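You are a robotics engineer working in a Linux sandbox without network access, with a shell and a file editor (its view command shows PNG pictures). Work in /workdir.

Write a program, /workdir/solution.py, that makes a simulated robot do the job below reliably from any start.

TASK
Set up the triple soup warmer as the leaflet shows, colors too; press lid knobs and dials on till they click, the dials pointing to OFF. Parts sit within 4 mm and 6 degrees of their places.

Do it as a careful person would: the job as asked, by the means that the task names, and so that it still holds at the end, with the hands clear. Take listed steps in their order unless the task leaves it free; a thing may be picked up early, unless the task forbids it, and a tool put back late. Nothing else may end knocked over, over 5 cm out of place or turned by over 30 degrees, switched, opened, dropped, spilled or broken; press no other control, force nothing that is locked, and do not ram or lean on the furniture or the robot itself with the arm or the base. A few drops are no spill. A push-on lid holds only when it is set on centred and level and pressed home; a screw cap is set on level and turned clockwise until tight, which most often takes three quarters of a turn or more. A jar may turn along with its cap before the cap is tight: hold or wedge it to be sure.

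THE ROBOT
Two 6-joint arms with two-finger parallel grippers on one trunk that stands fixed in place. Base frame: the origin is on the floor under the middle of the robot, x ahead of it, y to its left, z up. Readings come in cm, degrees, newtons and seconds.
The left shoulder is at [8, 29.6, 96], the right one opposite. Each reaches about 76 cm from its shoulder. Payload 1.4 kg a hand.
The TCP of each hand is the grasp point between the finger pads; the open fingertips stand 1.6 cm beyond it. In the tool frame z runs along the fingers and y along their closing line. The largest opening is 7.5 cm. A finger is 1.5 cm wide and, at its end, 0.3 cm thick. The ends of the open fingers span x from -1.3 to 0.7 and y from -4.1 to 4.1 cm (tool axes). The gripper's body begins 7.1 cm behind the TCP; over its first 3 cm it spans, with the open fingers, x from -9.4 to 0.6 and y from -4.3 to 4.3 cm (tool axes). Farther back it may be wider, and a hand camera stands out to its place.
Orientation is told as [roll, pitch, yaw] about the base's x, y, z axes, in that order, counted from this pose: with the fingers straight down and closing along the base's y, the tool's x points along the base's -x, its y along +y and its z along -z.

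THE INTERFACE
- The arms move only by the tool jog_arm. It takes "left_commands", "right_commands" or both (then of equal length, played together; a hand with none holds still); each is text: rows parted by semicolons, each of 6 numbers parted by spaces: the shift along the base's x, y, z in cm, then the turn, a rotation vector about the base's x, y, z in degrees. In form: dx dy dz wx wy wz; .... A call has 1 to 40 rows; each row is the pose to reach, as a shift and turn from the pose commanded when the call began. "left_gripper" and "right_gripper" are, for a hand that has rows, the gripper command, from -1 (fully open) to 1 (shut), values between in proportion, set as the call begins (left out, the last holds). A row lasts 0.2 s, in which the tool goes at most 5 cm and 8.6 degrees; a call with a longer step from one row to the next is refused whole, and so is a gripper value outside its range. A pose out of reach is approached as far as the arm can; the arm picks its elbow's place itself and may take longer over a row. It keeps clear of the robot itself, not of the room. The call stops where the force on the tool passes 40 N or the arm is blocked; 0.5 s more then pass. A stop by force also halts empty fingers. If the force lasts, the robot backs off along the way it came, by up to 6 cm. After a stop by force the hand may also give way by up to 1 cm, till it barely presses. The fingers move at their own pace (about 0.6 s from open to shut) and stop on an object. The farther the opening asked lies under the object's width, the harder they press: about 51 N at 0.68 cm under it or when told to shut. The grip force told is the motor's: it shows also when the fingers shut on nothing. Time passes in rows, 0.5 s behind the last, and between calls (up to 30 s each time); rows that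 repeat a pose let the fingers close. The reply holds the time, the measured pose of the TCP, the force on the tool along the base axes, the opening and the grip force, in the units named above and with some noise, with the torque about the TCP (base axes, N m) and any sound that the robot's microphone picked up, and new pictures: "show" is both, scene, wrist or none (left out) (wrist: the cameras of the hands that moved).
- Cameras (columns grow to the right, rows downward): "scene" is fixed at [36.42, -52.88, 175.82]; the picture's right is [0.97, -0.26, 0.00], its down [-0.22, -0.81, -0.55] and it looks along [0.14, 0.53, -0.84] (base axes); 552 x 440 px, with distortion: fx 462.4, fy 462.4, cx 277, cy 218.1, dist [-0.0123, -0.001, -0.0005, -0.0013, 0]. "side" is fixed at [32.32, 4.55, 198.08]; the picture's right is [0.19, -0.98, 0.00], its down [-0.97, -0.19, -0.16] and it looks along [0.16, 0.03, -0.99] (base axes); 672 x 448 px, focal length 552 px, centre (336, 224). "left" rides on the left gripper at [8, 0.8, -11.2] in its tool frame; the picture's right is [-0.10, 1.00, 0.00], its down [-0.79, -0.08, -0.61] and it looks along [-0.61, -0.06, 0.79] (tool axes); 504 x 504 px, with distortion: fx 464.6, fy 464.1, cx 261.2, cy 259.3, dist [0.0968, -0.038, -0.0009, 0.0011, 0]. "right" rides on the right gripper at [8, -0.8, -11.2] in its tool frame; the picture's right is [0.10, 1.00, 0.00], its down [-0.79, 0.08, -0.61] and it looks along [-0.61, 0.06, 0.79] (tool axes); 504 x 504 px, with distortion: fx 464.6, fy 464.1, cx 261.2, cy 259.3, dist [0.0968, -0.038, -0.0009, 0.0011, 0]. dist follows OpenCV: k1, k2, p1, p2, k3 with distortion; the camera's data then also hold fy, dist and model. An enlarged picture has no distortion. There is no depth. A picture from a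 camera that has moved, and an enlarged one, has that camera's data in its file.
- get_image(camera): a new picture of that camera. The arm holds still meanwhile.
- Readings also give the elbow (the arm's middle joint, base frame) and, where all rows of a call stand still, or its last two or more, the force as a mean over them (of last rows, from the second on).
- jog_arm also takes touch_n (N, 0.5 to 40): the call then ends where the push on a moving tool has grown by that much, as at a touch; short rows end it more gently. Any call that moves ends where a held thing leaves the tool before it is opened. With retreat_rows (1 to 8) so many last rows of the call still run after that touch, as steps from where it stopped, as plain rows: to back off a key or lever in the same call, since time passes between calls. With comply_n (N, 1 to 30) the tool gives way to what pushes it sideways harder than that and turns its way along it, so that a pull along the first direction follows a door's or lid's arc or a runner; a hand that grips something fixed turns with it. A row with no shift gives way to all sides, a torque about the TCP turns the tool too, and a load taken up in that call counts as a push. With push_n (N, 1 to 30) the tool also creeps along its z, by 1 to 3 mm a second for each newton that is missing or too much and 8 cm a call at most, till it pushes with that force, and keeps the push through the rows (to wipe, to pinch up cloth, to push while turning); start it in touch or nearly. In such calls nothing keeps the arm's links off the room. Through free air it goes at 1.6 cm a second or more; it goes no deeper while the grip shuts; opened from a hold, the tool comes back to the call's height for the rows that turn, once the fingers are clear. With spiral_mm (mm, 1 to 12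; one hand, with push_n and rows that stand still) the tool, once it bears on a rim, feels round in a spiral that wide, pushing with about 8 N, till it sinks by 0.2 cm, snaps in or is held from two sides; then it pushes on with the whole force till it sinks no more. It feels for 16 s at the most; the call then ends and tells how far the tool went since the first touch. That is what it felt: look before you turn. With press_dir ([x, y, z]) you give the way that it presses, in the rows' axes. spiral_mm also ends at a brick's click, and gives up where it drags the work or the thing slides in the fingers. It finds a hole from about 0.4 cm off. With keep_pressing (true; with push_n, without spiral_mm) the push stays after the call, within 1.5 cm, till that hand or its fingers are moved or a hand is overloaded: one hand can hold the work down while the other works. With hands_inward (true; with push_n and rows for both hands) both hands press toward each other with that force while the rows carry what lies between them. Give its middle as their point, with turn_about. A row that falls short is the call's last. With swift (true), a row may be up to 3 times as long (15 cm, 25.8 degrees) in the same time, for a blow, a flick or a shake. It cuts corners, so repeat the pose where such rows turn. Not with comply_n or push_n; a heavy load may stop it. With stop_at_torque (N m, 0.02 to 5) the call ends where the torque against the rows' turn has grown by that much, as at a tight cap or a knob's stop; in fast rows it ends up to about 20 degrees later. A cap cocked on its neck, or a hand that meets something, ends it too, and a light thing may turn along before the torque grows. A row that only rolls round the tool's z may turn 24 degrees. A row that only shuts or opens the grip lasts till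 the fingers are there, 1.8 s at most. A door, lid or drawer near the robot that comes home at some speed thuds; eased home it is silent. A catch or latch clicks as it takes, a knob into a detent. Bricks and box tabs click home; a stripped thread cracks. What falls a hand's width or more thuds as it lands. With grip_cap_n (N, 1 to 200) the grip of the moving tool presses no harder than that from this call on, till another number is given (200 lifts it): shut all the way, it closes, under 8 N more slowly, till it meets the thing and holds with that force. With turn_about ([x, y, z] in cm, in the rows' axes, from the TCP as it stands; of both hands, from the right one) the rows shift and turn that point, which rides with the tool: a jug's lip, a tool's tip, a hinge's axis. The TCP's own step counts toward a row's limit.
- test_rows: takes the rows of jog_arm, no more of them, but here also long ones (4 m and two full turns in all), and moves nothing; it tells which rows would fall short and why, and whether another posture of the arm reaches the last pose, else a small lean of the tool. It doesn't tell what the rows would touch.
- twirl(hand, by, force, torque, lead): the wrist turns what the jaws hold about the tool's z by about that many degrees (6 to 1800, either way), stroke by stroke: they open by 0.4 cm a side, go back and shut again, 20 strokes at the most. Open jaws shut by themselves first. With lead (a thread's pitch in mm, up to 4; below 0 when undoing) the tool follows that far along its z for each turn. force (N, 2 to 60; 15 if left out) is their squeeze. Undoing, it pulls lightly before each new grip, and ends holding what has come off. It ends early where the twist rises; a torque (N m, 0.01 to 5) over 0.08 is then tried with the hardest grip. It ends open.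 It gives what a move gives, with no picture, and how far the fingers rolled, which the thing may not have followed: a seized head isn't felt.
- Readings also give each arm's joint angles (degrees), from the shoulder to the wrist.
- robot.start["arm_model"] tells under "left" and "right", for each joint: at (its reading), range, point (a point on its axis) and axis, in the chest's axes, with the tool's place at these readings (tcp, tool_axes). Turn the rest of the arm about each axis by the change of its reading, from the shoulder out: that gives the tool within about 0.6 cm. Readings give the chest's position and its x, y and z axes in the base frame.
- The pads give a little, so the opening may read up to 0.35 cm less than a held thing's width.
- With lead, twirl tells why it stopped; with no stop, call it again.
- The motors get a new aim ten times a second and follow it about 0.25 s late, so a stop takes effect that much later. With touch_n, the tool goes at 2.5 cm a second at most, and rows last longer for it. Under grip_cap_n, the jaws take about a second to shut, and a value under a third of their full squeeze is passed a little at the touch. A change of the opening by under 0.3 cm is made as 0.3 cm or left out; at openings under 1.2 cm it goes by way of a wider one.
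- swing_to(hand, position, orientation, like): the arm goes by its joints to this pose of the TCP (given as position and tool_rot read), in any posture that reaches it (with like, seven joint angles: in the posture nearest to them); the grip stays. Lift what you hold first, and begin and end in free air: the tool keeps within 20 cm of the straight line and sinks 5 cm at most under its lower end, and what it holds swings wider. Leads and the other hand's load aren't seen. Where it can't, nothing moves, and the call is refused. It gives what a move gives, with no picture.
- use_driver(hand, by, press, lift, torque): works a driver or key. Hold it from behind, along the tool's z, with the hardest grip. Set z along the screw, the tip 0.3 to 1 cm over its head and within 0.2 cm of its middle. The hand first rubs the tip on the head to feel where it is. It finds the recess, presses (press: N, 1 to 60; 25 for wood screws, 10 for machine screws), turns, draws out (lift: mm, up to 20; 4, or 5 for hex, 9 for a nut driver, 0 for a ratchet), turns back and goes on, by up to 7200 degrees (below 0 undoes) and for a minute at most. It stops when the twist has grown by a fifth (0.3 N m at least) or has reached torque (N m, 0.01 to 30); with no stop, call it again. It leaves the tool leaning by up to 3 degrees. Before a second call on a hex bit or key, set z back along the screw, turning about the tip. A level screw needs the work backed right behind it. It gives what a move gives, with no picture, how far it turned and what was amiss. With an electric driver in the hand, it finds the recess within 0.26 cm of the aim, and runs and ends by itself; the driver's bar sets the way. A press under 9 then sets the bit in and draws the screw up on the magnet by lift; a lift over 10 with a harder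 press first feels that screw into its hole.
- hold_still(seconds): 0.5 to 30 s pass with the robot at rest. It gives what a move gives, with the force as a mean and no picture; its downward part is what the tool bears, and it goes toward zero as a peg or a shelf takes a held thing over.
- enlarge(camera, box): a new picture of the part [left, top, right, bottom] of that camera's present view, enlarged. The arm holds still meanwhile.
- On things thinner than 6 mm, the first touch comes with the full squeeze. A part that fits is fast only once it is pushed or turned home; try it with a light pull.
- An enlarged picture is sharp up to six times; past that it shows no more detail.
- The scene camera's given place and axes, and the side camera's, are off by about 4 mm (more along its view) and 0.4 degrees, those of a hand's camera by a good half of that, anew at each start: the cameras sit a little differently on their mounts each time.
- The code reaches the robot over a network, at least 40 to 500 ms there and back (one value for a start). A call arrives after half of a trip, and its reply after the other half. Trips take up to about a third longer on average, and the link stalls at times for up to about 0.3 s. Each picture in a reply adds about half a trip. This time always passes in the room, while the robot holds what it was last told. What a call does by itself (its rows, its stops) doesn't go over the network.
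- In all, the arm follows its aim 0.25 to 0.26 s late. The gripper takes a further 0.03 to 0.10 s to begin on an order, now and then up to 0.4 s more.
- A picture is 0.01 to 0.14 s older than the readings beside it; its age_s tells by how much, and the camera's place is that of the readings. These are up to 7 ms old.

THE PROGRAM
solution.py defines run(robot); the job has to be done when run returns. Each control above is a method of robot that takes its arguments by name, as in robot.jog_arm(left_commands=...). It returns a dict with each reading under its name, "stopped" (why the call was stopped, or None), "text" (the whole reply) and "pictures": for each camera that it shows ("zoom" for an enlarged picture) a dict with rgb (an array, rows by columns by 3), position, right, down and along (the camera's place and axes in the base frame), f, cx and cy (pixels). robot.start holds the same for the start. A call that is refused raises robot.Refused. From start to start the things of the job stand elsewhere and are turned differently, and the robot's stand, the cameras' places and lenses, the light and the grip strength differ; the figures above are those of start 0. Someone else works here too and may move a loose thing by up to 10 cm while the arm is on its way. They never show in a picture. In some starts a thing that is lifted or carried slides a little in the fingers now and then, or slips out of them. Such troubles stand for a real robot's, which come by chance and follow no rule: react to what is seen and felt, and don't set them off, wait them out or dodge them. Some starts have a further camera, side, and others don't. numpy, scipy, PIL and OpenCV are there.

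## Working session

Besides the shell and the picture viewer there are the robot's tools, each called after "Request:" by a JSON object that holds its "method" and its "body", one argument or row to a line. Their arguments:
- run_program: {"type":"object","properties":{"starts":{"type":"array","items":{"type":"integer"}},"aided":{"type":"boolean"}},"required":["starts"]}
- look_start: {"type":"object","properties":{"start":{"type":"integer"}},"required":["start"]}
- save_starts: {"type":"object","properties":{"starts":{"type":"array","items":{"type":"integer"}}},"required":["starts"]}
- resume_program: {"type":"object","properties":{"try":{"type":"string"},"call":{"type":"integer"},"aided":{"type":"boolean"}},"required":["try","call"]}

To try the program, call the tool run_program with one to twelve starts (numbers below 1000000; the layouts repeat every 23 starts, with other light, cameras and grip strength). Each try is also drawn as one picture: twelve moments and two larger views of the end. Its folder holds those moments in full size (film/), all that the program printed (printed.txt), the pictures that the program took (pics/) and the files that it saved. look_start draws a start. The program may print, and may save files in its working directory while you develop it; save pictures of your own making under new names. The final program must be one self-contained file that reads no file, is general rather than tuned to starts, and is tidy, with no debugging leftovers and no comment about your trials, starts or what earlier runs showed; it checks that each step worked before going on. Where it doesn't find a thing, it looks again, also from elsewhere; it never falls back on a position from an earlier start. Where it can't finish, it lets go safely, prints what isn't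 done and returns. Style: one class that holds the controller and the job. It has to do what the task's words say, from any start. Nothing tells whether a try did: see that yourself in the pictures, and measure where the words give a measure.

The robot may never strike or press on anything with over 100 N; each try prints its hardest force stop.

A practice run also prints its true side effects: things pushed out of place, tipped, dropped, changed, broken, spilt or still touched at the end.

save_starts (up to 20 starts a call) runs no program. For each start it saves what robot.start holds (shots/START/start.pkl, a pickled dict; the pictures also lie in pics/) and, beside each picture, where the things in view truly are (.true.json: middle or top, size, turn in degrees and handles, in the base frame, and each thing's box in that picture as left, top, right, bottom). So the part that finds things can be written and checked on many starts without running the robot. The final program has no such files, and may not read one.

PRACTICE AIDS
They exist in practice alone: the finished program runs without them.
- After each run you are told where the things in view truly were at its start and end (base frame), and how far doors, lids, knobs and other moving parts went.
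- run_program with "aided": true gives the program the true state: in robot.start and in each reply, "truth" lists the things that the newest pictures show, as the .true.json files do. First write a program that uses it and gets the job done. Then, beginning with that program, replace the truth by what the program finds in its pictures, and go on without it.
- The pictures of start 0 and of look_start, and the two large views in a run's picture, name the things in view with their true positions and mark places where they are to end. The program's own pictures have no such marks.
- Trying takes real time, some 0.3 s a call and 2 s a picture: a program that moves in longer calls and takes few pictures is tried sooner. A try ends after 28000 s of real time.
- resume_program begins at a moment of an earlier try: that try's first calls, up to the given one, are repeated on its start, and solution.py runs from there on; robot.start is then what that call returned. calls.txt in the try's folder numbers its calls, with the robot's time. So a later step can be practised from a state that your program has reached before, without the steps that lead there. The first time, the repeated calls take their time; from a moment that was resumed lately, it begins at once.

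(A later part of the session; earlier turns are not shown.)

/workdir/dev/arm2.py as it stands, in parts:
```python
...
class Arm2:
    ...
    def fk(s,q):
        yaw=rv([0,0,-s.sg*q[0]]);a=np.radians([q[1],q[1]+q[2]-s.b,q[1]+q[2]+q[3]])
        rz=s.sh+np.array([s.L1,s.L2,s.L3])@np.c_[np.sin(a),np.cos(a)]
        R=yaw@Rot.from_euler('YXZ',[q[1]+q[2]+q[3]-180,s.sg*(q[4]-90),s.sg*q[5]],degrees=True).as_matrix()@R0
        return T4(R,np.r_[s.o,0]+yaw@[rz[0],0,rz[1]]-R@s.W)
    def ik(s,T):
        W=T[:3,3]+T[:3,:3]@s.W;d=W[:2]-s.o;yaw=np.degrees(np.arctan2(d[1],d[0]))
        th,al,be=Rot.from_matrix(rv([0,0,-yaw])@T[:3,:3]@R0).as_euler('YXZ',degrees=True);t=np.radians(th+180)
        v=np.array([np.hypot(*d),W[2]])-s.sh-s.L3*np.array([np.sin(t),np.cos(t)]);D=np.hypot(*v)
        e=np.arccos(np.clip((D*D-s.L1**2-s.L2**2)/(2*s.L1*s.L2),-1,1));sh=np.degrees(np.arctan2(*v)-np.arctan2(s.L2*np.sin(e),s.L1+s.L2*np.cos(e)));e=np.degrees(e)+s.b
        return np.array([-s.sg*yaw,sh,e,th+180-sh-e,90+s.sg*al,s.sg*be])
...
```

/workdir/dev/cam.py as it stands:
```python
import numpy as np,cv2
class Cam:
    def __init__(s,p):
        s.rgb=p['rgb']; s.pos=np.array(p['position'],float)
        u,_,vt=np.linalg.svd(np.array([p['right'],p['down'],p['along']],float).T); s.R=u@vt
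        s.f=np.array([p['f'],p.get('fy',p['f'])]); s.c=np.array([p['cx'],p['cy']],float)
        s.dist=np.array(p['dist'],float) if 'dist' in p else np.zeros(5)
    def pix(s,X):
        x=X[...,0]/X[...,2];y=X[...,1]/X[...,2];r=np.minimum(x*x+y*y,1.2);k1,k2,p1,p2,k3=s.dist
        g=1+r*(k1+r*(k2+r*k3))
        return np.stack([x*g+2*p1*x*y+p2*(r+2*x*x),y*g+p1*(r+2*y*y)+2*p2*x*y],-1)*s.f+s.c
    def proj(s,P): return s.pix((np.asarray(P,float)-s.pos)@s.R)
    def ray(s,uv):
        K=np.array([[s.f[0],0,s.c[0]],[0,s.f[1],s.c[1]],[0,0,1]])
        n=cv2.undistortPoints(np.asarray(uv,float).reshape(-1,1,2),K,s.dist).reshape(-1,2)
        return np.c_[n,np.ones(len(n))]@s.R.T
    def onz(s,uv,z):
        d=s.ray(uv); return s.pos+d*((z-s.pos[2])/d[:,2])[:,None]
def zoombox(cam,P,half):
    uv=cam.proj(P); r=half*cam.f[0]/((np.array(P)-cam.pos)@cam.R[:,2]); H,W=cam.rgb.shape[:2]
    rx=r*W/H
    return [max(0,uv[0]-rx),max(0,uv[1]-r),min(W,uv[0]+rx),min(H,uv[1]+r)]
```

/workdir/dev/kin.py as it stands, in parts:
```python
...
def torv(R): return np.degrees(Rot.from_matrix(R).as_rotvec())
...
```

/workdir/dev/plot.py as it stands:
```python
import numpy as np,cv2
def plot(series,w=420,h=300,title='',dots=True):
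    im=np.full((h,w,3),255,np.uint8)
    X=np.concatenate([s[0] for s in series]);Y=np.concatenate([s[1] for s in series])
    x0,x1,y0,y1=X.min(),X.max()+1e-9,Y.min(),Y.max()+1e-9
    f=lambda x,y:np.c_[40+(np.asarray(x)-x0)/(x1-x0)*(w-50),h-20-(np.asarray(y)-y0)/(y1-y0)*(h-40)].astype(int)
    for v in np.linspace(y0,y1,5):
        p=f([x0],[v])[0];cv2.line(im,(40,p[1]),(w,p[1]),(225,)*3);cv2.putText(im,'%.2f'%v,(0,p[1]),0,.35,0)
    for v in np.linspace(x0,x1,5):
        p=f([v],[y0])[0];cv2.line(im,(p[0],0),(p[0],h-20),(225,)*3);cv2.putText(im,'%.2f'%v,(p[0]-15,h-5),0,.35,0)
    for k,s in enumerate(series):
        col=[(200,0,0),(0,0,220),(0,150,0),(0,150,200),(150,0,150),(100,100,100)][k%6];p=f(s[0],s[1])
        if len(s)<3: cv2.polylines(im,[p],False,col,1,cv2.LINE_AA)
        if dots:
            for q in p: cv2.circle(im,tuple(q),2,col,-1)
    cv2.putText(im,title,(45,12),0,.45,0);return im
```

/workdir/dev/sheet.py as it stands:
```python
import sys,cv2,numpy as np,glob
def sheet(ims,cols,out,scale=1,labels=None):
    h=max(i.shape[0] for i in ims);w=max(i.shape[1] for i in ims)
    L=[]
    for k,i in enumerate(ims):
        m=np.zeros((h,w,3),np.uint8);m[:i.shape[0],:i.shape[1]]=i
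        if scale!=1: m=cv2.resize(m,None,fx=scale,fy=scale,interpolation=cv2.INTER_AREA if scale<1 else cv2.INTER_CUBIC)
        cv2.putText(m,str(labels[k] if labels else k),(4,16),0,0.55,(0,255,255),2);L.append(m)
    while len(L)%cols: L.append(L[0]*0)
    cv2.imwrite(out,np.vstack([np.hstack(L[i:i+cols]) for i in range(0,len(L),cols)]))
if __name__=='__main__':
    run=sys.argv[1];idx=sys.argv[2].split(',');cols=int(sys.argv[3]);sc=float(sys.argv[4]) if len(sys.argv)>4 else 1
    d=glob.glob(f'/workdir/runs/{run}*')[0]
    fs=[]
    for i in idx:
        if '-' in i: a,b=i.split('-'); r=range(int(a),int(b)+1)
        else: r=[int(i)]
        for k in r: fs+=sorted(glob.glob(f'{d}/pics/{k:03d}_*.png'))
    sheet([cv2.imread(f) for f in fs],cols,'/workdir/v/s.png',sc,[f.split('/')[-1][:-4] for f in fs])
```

View /workdir/v/s.png

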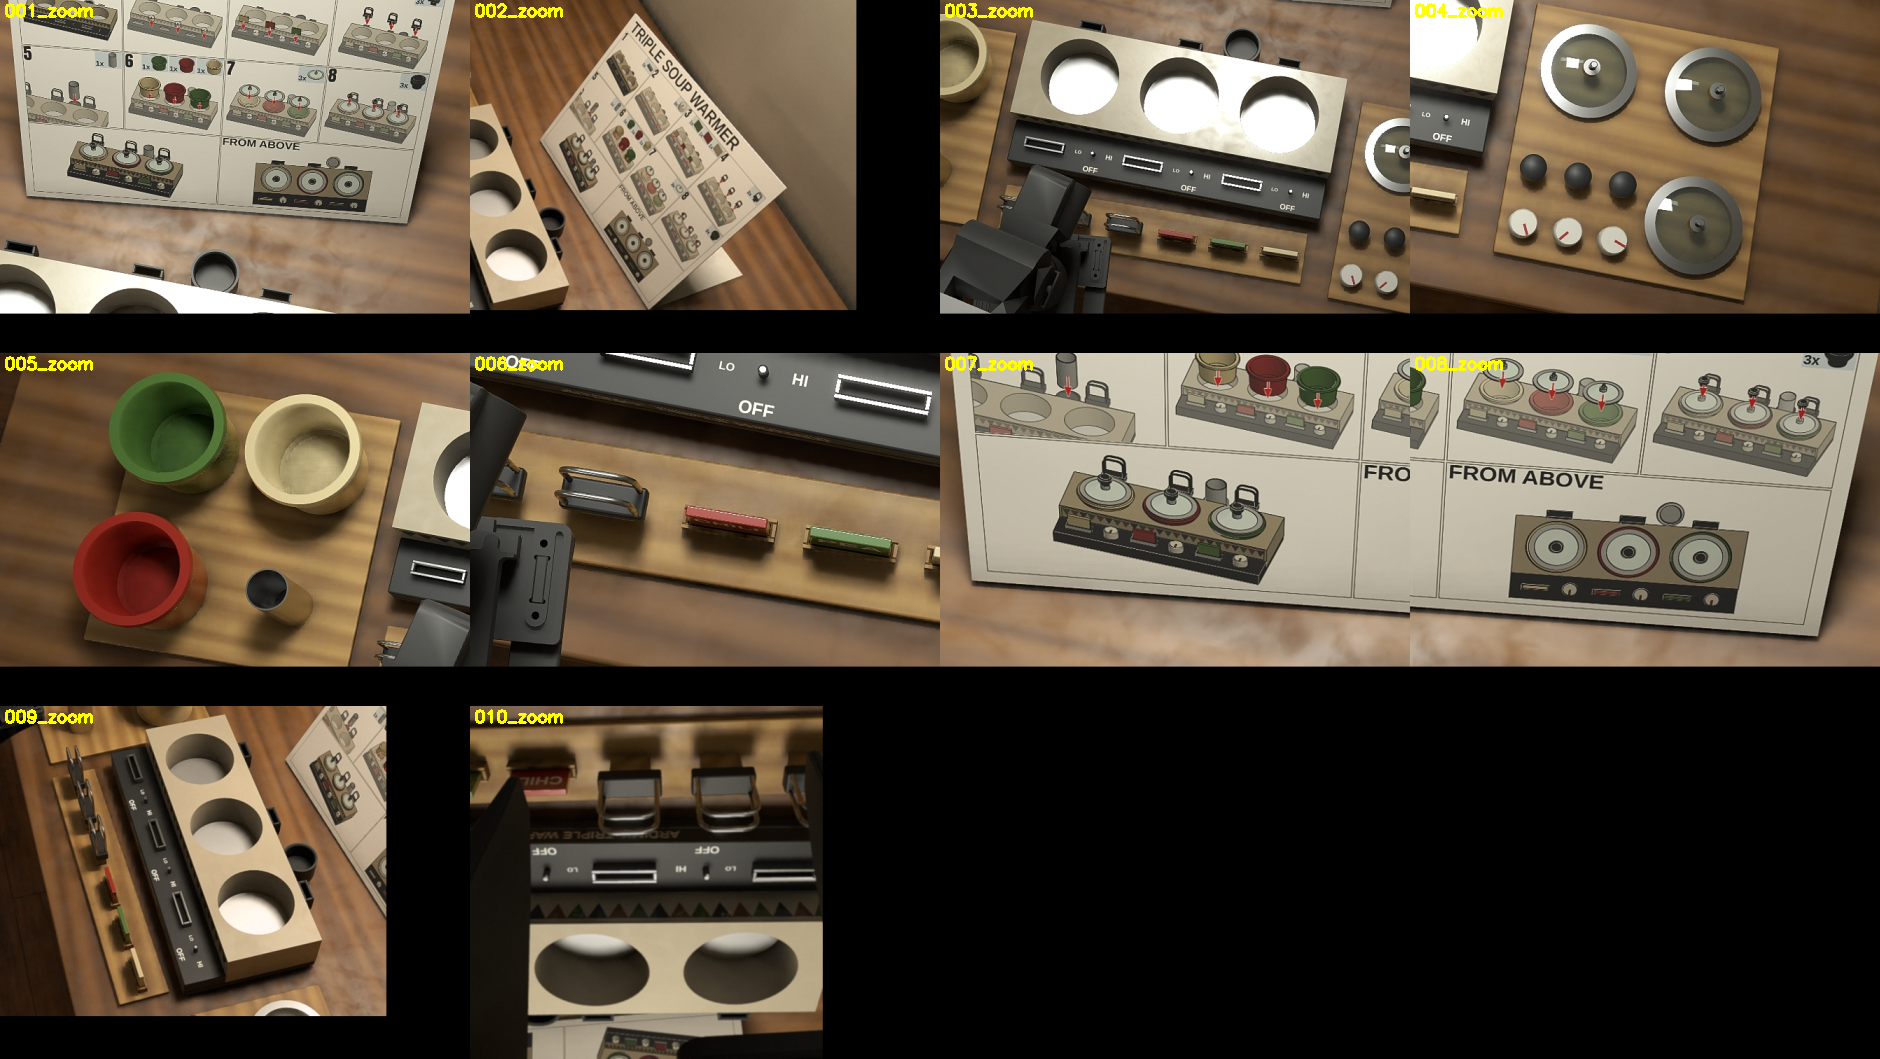

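```bash
cd /workdir && cat > /tmp/k.py <<'E'
import sys,pickle;sys.path.insert(0,'dev')
from arm2 import *
from plot import plot
from sheet import sheet
np.set_printoptions(precision=2,suppress=True,linewidth=200)
ims=[];S=[[] for _ in range(6)];S2=[[] for _ in range(6)]
for st in(1,14):
    d=pickle.load(open(f'shots/{st}/start.pkl','rb'));rec=pickle.load(open(f'runs/007_start{st}/rec.pkl','rb'))
    for h in('left','right'):
        A=Arm2(d,h);L=[];Tq=[];Dq=[];Q=[]
        for r in rec:
            if r['h']!=h: continue
            q=A.ik(r['T']);T=A.fk(q)
            Jm=np.array([np.r_[(A.fk(q+e*.01)[:3,3]-T[:3,3])/100,np.radians(torv(A.fk(q+e*.01)[:3,:3]@T[:3,:3].T))]/np.radians(.01) for e in np.eye(6)]).T
            Tq.append(Jm.T@np.r_[r['F'],r['M']]);L.append(r['qc']-q);Dq.append(r['q']-r['qa']);Q.append(q)
        L,Tq,Dq,Q=map(np.array,(L,Tq,Dq,Q))
        print(st,h,'K Nm/deg',(L*Tq).sum(0)/(L*L).sum(0))
        m=np.abs(Dq)>1.5
        print('  band',np.array([(L[m[:,j],j]*np.sign(Dq[m[:,j],j])).mean() for j in range(6)]),'sd',np.array([(L[m[:,j],j]*np.sign(Dq[m[:,j],j])).std() for j in range(6)]))
        print('  tq',np.array([(Tq[m[:,j],j]*np.sign(Dq[m[:,j],j])).mean() for j in range(6)]),'sd',np.array([(Tq[m[:,j],j]*np.sign(Dq[m[:,j],j])).std() for j in range(6)]))
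        for j in range(6): S[j].append((L[:,j],Tq[:,j],0));S2[j].append((np.clip(Dq[:,j],-25,25),L[:,j],0))
sheet([plot(S[j],title='tau vs lead %d'%j) for j in range(6)]+[plot(S2[j],title='lead vs move %d'%j) for j in range(6)],3,'v/s.png')
E
python3 /tmp/k.py
```

```text
1 left K Nm/deg [ 0.06  0.33 -0.15  0.06 -0.05  0.  ]
  band [0.03 0.79 0.45 0.71 0.51 0.38] sd [ 0.87  0.37  0.95  1.22  0.29 10.39]
  tq [-0.09  0.33 -0.72  0.38 -0.02 -0.02] sd [0.2  0.29 0.41 0.49 0.09 0.05]
1 right K Nm/deg [-1.06  0.15 -0.8   0.45 -0.17 -0.14]
  band [0.32 0.76 0.57 0.74 0.32 0.33] sd [0.61 0.36 0.5  0.46 1.22 0.84]
  tq [-0.23  0.37 -0.64  0.34  0.04  0.01] sd [0.83 0.38 0.66 0.68 0.25 0.16]
14 left K Nm/deg [-0.06  0.33 -0.38  0.12 -0.03  0.  ]
  band [0.05 0.86 0.44 0.54 0.64 0.33] sd [ 1.    0.27  0.93  1.2   0.3  11.74]
  tq [ 0.    0.31 -0.7   0.36 -0.02 -0.03] sd [0.23 0.31 0.46 0.49 0.09 0.05]
14 right K Nm/deg [-1.08  0.34 -0.92  0.3  -0.17 -0.16]
  band [0.35 0.96 0.54 0.67 0.22 0.21] sd [0.78 0.27 0.42 0.43 1.59 0.93]
  tq [-0.24  0.35 -0.85  0.35  0.07  0.02] sd [0.93 0.36 0.48 0.73 0.3  0.17]
```

View /workdir/v/s.png

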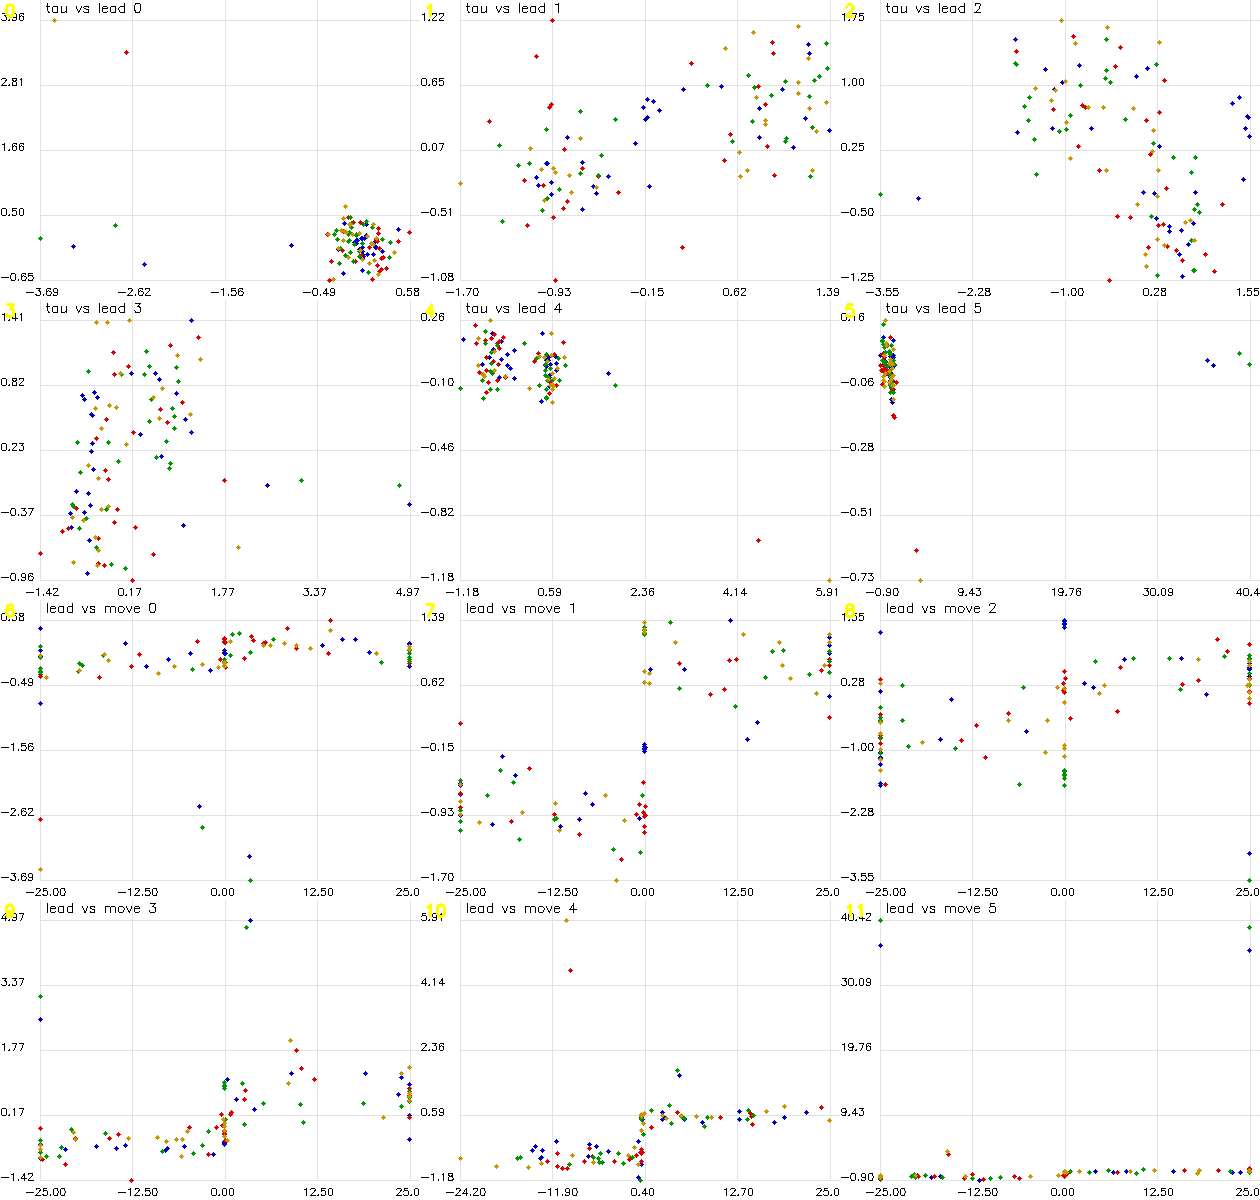

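```bash
cd /workdir && cat > /tmp/k.py <<'E'
import sys,pickle;sys.path.insert(0,'dev')
from arm2 import *
np.set_printoptions(precision=2,suppress=True,linewidth=200)
for st in(1,14):
    d=pickle.load(open(f'shots/{st}/start.pkl','rb'));rec=pickle.load(open(f'runs/007_start{st}/rec.pkl','rb'))
    for i,r in enumerate(rec):
        A=Arm2(d,r['h']);L=r['qc']-A.ik(r['T'])
        if np.abs(L).max()>1.9 or (st==1 and 15<i<32): print(st,i,r['h'],r['T'][:3,3],'qc',r['qc'],'L',L,'F',r['F'])
E
python3 /tmp/k.py; cat runs/007_start1/printed.txt | head; sed -n 1,8p runs/007_start1/calls.txt | cut -c1-300
```

```text
1 16 left [53.58  5.09 89.88] qc [ 26.69  57.39  38.72  64.    80.49 -24.55] L [ 0.03  1.23 -1.69  1.19 -0.28 -0.48] F [-5.0, 3.0, -1.2]
1 17 left [44.7  44.16 93.33] qc [-17.59  16.45  96.79  40.83 103.25  25.25] L [-0.01 -0.93  0.44 -0.67  0.66  0.53] F [1.5, 0.9, 0.8]
1 18 left [48.52  2.87 91.37] qc [32.45 32.74 81.03 32.81 88.73 -1.92] L [ 0.03  0.17 -0.01 -0.69 -0.55 -0.51] F [-1.9, 2.3, -1.0]
1 19 left [58.27 24.88 94.64] qc [ 5.81 46.33 49.65 59.13 92.45  5.27] L [ 0.08 -0.03  1.31 -0.42  0.65  0.29] F [-2.8, 0.7, -0.8]
1 20 left [58.28 24.88 94.64] qc [ 5.81 46.33 49.65 59.13 92.45  5.27] L [ 0.05 -0.08  1.41 -0.47  0.53  0.26] F [-2.9, 0.2, -0.9]
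1 21 left [58.29 24.86 94.65] qc [ 5.81 46.33 49.65 59.13 92.45  5.27] L [ 0.03 -0.14  1.52 -0.54  0.52  0.24] F [-2.2, 0.5, -0.7]
1 22 left [58.29 24.9  94.64] qc [ 5.81 46.33 49.65 59.13 92.45  5.27] L [ 0.07 -0.11  1.46 -0.5   0.54  0.28] F [-0.4, -0.5, 0.5]
1 23 left [58.29 24.86 94.64] qc [ 5.81 46.33 49.65 59.13 92.45  5.27] L [ 0.03 -0.13  1.49 -0.51  0.52  0.24] F [-0.9, 0.6, -1.0]
1 24 left [58.3  24.9  94.64] qc [ 5.81 46.33 49.65 59.13 92.45  5.27] L [ 0.07 -0.15  1.53 -0.52  0.54  0.28] F [-2.3, -0.1, -0.7]
1 25 left [58.3  24.87 94.64] qc [ 5.81 46.33 49.65 59.13 92.45  5.27] L [ 0.03 -0.17  1.55 -0.54  0.48  0.16] F [-0.7, 0.2, -0.9]
1 26 left [ 30.62  45.44 100.12] qc [-32.74  -6.18 105.72  60.92  85.67 -12.  ] L [-0.04 -0.68  0.7   1.06 -0.27 -0.31] F [1.2, 0.6, 1.6]
1 27 right [40.91  8.93 94.4 ] qc [ 47.51  54.89  33.03  71.97  82.92 -18.6 ] L [-0.14  0.24  0.38 -0.14 -0.68  0.22] F [-3.1, -2.1, -1.6]
1 28 right [ 48.27 -15.66  93.3 ] qc [ 17.04  28.28  79.1   51.23  79.26 -25.43] L [-0.33 -0.68  0.15 -0.41 -0.68 -0.59] F [3.4, 0.5, 0.0]
1 29 right [ 40.33 -14.9   94.74] qc [ 23.06  13.01  97.33  48.52  85.26 -12.07] L [ 0.21 -0.37  0.36 -0.79  0.66  0.63] F [1.1, 1.0, 1.0]
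1 30 right [41.44 -4.64 93.71] qc [36.92 26.71 82.03 50.36 99.7  23.81] L [ 0.02  0.93 -0.81  0.19  0.32  0.33] F [-1.0, -1.4, 0.5]
1 31 right [ 42.41 -17.24  90.47] qc [ 19.53  24.12  90.99  53.36  87.36 -12.74] L [-0.37 -0.81  0.62  0.55 -0.81 -0.81] F [2.6, 1.4, 0.6]
1 52 right [ 31.85 -43.28 100.22] qc [-32.68  -6.23 105.75  60.93  85.69 -11.94] L [-2.7   0.16 -0.09  1.76  4.53  3.12] F [3.5, 8.5, 1.8]
1 54 left [ 44.38  21.27 101.3 ] qc [ 5.25 29.32 58.3  92.38 90.   95.25] L [-2.48 -0.97  0.24  4.97 -1.11 35.64] F [1.1, 0.7, 0.2]
1 55 left [ 57.29  24.25 101.24] qc [  7.8   10.8  119.87 -30.58  97.68   1.36] L [-3.3  -0.24 -3.03  2.51  1.66 36.35] F [1.7, -0.1, 0.0]
14 52 right [ 32.51 -42.76 100.18] qc [-32.73  -6.17 105.68  60.94  85.68 -11.98] L [-3.52 -0.56  0.38  2.01  5.91  3.67] F [7.1, 8.3, 0.9]
14 54 left [ 44.23  21.22 101.23] qc [ 5.28 29.34 58.24 92.42 90.   95.28] L [-2.82 -1.38  0.75  4.79 -1.18 39.2 ] F [0.2, -0.9, -0.3]
14 55 left [ 57.22  24.13 101.11] qc [  7.84  10.79 119.85 -30.54  97.72   1.37] L [-3.69 -0.4  -3.55  3.1   1.8  40.42] F [2.2, -0.4, -0.4]
1 2.3 s jog_arm
2 2.4 s get_image
3 2.6 s enlarge
4 2.9 s enlarge
5 3.1 s enlarge
6 3.3 s get_image
7 3.5 s enlarge
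8 3.7 s enlarge
```

```bash
cd /workdir && ls runs/007_start1 runs/007_start1/film; python3 - <<'E'
import sys,cv2;sys.path.insert(0,'dev')
from sheet import sheet
sheet([cv2.imread(f'shots/{s}/pics/000_side.png') for s in (1,2,3,5,8,11,14,17,20)],3,'v/s.png',.8,(1,2,3,5,8,11,14,17,20))
E
```

```text
runs/007_start1:
calls.txt
film
film.png
log.pkl
pics
printed.txt
rec.pkl
solution.py

runs/007_start1/film:
00_0s.png
01_10s.png
02_21s.png
03_41s.png
04_54s.png
05_65s.png
06_77s.png
07_89s.png
08_103s.png
09_123s.png
10_139s.png
11_149s.png
```

View /workdir/v/s.png

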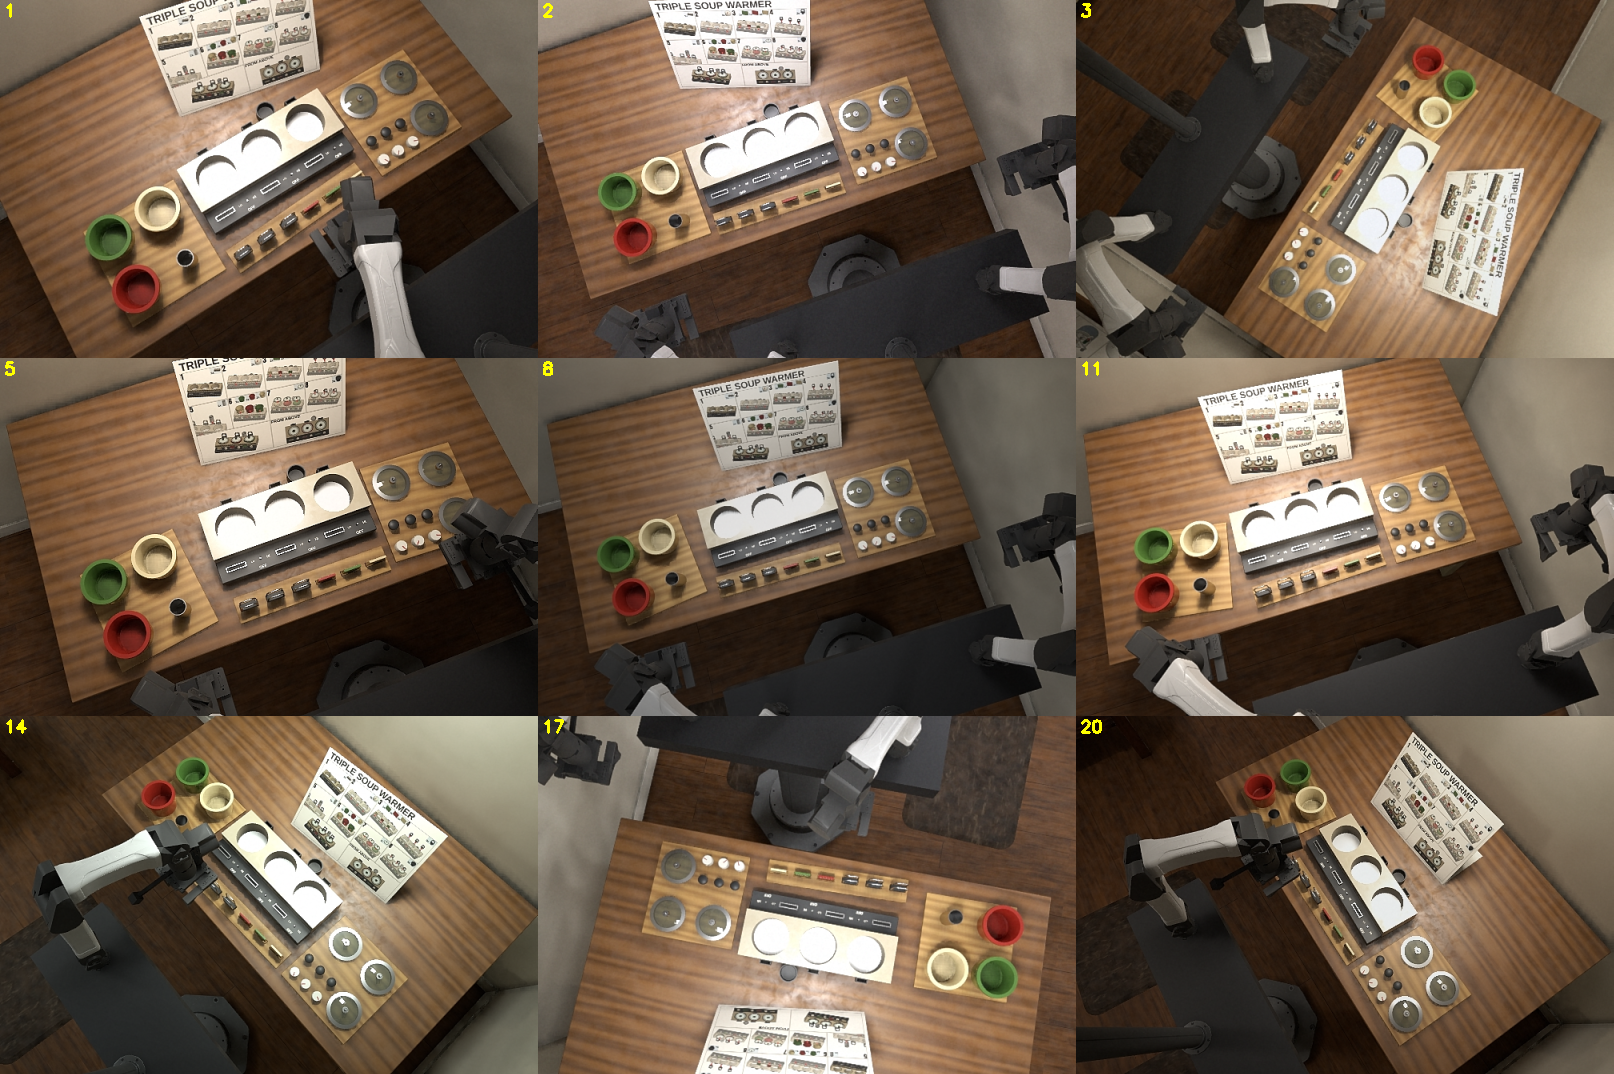

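```bash
cd /workdir && cat > /tmp/k.py <<'E'
import sys,pickle;sys.path.insert(0,'dev')
from arm2 import *
from cam import *
np.set_printoptions(precision=1,suppress=True,linewidth=200)
for st in range(23):
    d=pickle.load(open(f'shots/{st}/start.pkl','rb'))
    print(st,d['left_position'],d['left_tool_rot'],d['right_position'],d['right_tool_rot'],d['pictures']['scene']['position'],d['chest position'][2])
for st,x0,y0,pts in[(8,538,358,[(982,550),(586,650),(545,415),(915,362)]),(17,538,716,[(622,818),(1050,897)]),(11,1076,358,[(1521,542),(1110,664),(1085,433)])]:
    c=Cam(pickle.load(open(f'shots/{st}/start.pkl','rb'))['pictures']['side']);print(c.onz((np.array(pts)-(x0,y0))/.8,74))
c=Cam(pickle.load(open(f'shots/17/start.pkl','rb'))['pictures']['side']);print(c.onz((np.array([(648,812),(657,770)])-(538,716))/.8,0))
E
python3 /tmp/k.py
```

```text
0 [31.64, 23.91, 101.83] [0.4, -0.4, -0.2] [28.06, -43.25, 100.79] [-0.9, 1.0, -0.3] [ 36.4 -52.9 175.8] 96.02
1 [29.0, 16.92, 98.38] [0.3, -0.7, -0.3] [28.29, -43.48, 98.23] [-0.8, 1.0, -0.2] [ 33.6  94.9 156.8] 96.0
2 [23.72, 49.23, 102.74] [0.8, 0.0, 0.3] [28.39, -43.15, 98.12] [-0.9, 0.6, -0.2] [  3.  -30.7 176.3] 96.0
3 [23.71, 49.24, 98.28] [0.0, 0.5, 0.1] [28.24, -43.1, 98.25] [-0.9, 0.7, -0.2] [ 46.5 -60.  172.5] 96.03
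4 [24.05, 48.72, 98.19] [0.9, 0.5, 0.1] [31.21, -12.46, 98.46] [-0.2, -0.9, 0.1] [ 24.4  83.9 170.3] 96.01
5 [23.87, 49.01, 98.25] [1.1, 0.2, 0.3] [31.52, -11.77, 98.51] [-0.1, -1.0, 0.2] [ 43.6 103.6 150.9] 95.99
6 [32.05, 23.7, 98.42] [0.5, -1.2, 0.0] [28.2, -43.1, 98.29] [-0.8, 1.0, -0.1] [ 31.  -58.6 169.4] 96.0
7 [23.44, 49.53, 98.28] [0.1, 0.2, 0.2] [28.72, -42.91, 102.01] [-1.0, 0.1, -0.3] [ 25.8 -51.2 175.8] 96.0
8 [23.53, 49.07, 102.87] [1.5, 0.2, 0.3] [28.43, -43.59, 98.3] [-1.0, 0.5, -0.5] [ 92.6 -61.4 160. ] 96.0
9 [29.39, 15.49, 98.43] [-0.6, 0.0, -0.3] [27.98, -43.48, 98.15] [-1.0, 0.9, -0.3] [ 33.4 -47.9 180. ] 95.99
10 [23.64, 49.3, 98.37] [0.8, 1.0, 0.3] [28.48, -43.26, 102.36] [-0.6, 0.0, 0.0] [ 24.3 -45.5 179.8] 96.0
11 [23.77, 49.31, 98.29] [0.9, 0.9, 0.4] [27.9, -43.2, 98.38] [-0.5, 1.2, 0.2] [ 41.  107.1 145.9] 96.0
12 [32.44, 22.78, 98.42] [-0.2, -0.7, -0.2] [28.03, -43.33, 98.02] [-0.9, 1.0, 0.3] [ 41.2 -56.7 173.2] 96.0
13 [23.91, 49.04, 98.43] [0.7, -0.2, 0.5] [28.42, -43.58, 98.27] [-0.9, 0.7, -0.4] [ 22.3  91.7 165.1] 96.01
14 [34.21, 24.89, 98.44] [-0.8, -0.4, -0.1] [27.98, -43.6, 98.14] [-1.0, 0.8, -0.3] [101.5 -40.8 170.9] 95.99
15 [33.87, 20.65, 98.41] [0.4, -0.6, -0.2] [28.24, -43.1, 98.13] [-0.9, 0.7, -0.3] [ 24.  132.6 163.7] 96.0
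16 [23.89, 49.01, 98.32] [1.2, 0.7, 0.1] [27.92, -43.51, 98.17] [-1.0, 0.9, -0.1] [ 86.5 -62.8 161.2] 96.01
17 [29.2, 16.99, 101.68] [0.2, -1.2, -0.1] [28.48, -42.97, 102.0] [-1.1, 0.8, -0.3] [ 41.8 -50.6 179.1] 96.01
18 [23.99, 48.95, 98.51] [1.3, 0.3, 0.3] [27.85, -43.38, 98.19] [-0.8, 1.2, -0.2] [  9.9  90.8 207.1] 96.0
19 [29.23, 16.05, 98.46] [-0.9, -0.4, -0.4] [28.04, -42.95, 97.98] [-0.2, 0.8, -0.1] [ 38.7  94.1 165.1] 95.99
20 [32.07, 22.93, 101.55] [-0.9, -0.4, -0.1] [27.95, -43.62, 98.15] [-1.0, 0.8, -0.2] [ 93.6 -43.  175.9] 96.0
21 [29.71, 15.63, 98.43] [-1.1, -1.1, 0.0] [28.07, -43.55, 98.18] [-1.1, 0.7, -0.2] [ 43.  -59.2 173.3] 95.98
22 [34.08, 20.58, 98.45] [0.2, -0.9, 0.0] [28.17, -43.4, 98.1] [-1.1, 0.6, -0.2] [ 45.2  98.6 158.6] 96.01
[[ 33.6 -46.6  74. ]
 [ 38.9  84.9  74. ]
 [121.9  84.   74. ]
 [104.8 -47.9  74. ]]
[[ 37.8 -47.7  74. ]
 [ 37.5  83.6  74. ]]
[[ 37.3 -46.6  74. ]
 [ 38.1  84.   74. ]
 [118.7  83.2  74. ]]
[[ 16.6 -72.4   0. ]
 [ -4.8 -72.9   0. ]]
```

```bash
cd /workdir && python3 - <<'E'
import sys,cv2,glob;sys.path.insert(0,'dev')
from sheet import sheet
fs=['runs/007_start1/film/11_149s.png',sorted(glob.glob('runs/007_start14/film/*'))[-1],'shots/17/pics/000_side.png','shots/18/pics/000_scene.png','shots/15/pics/000_scene.png','shots/0/pics/000_right.png']
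sheet([cv2.imread(f) for f in fs],3,'v/s.png',.9)
E
```

```text
(no output)
```

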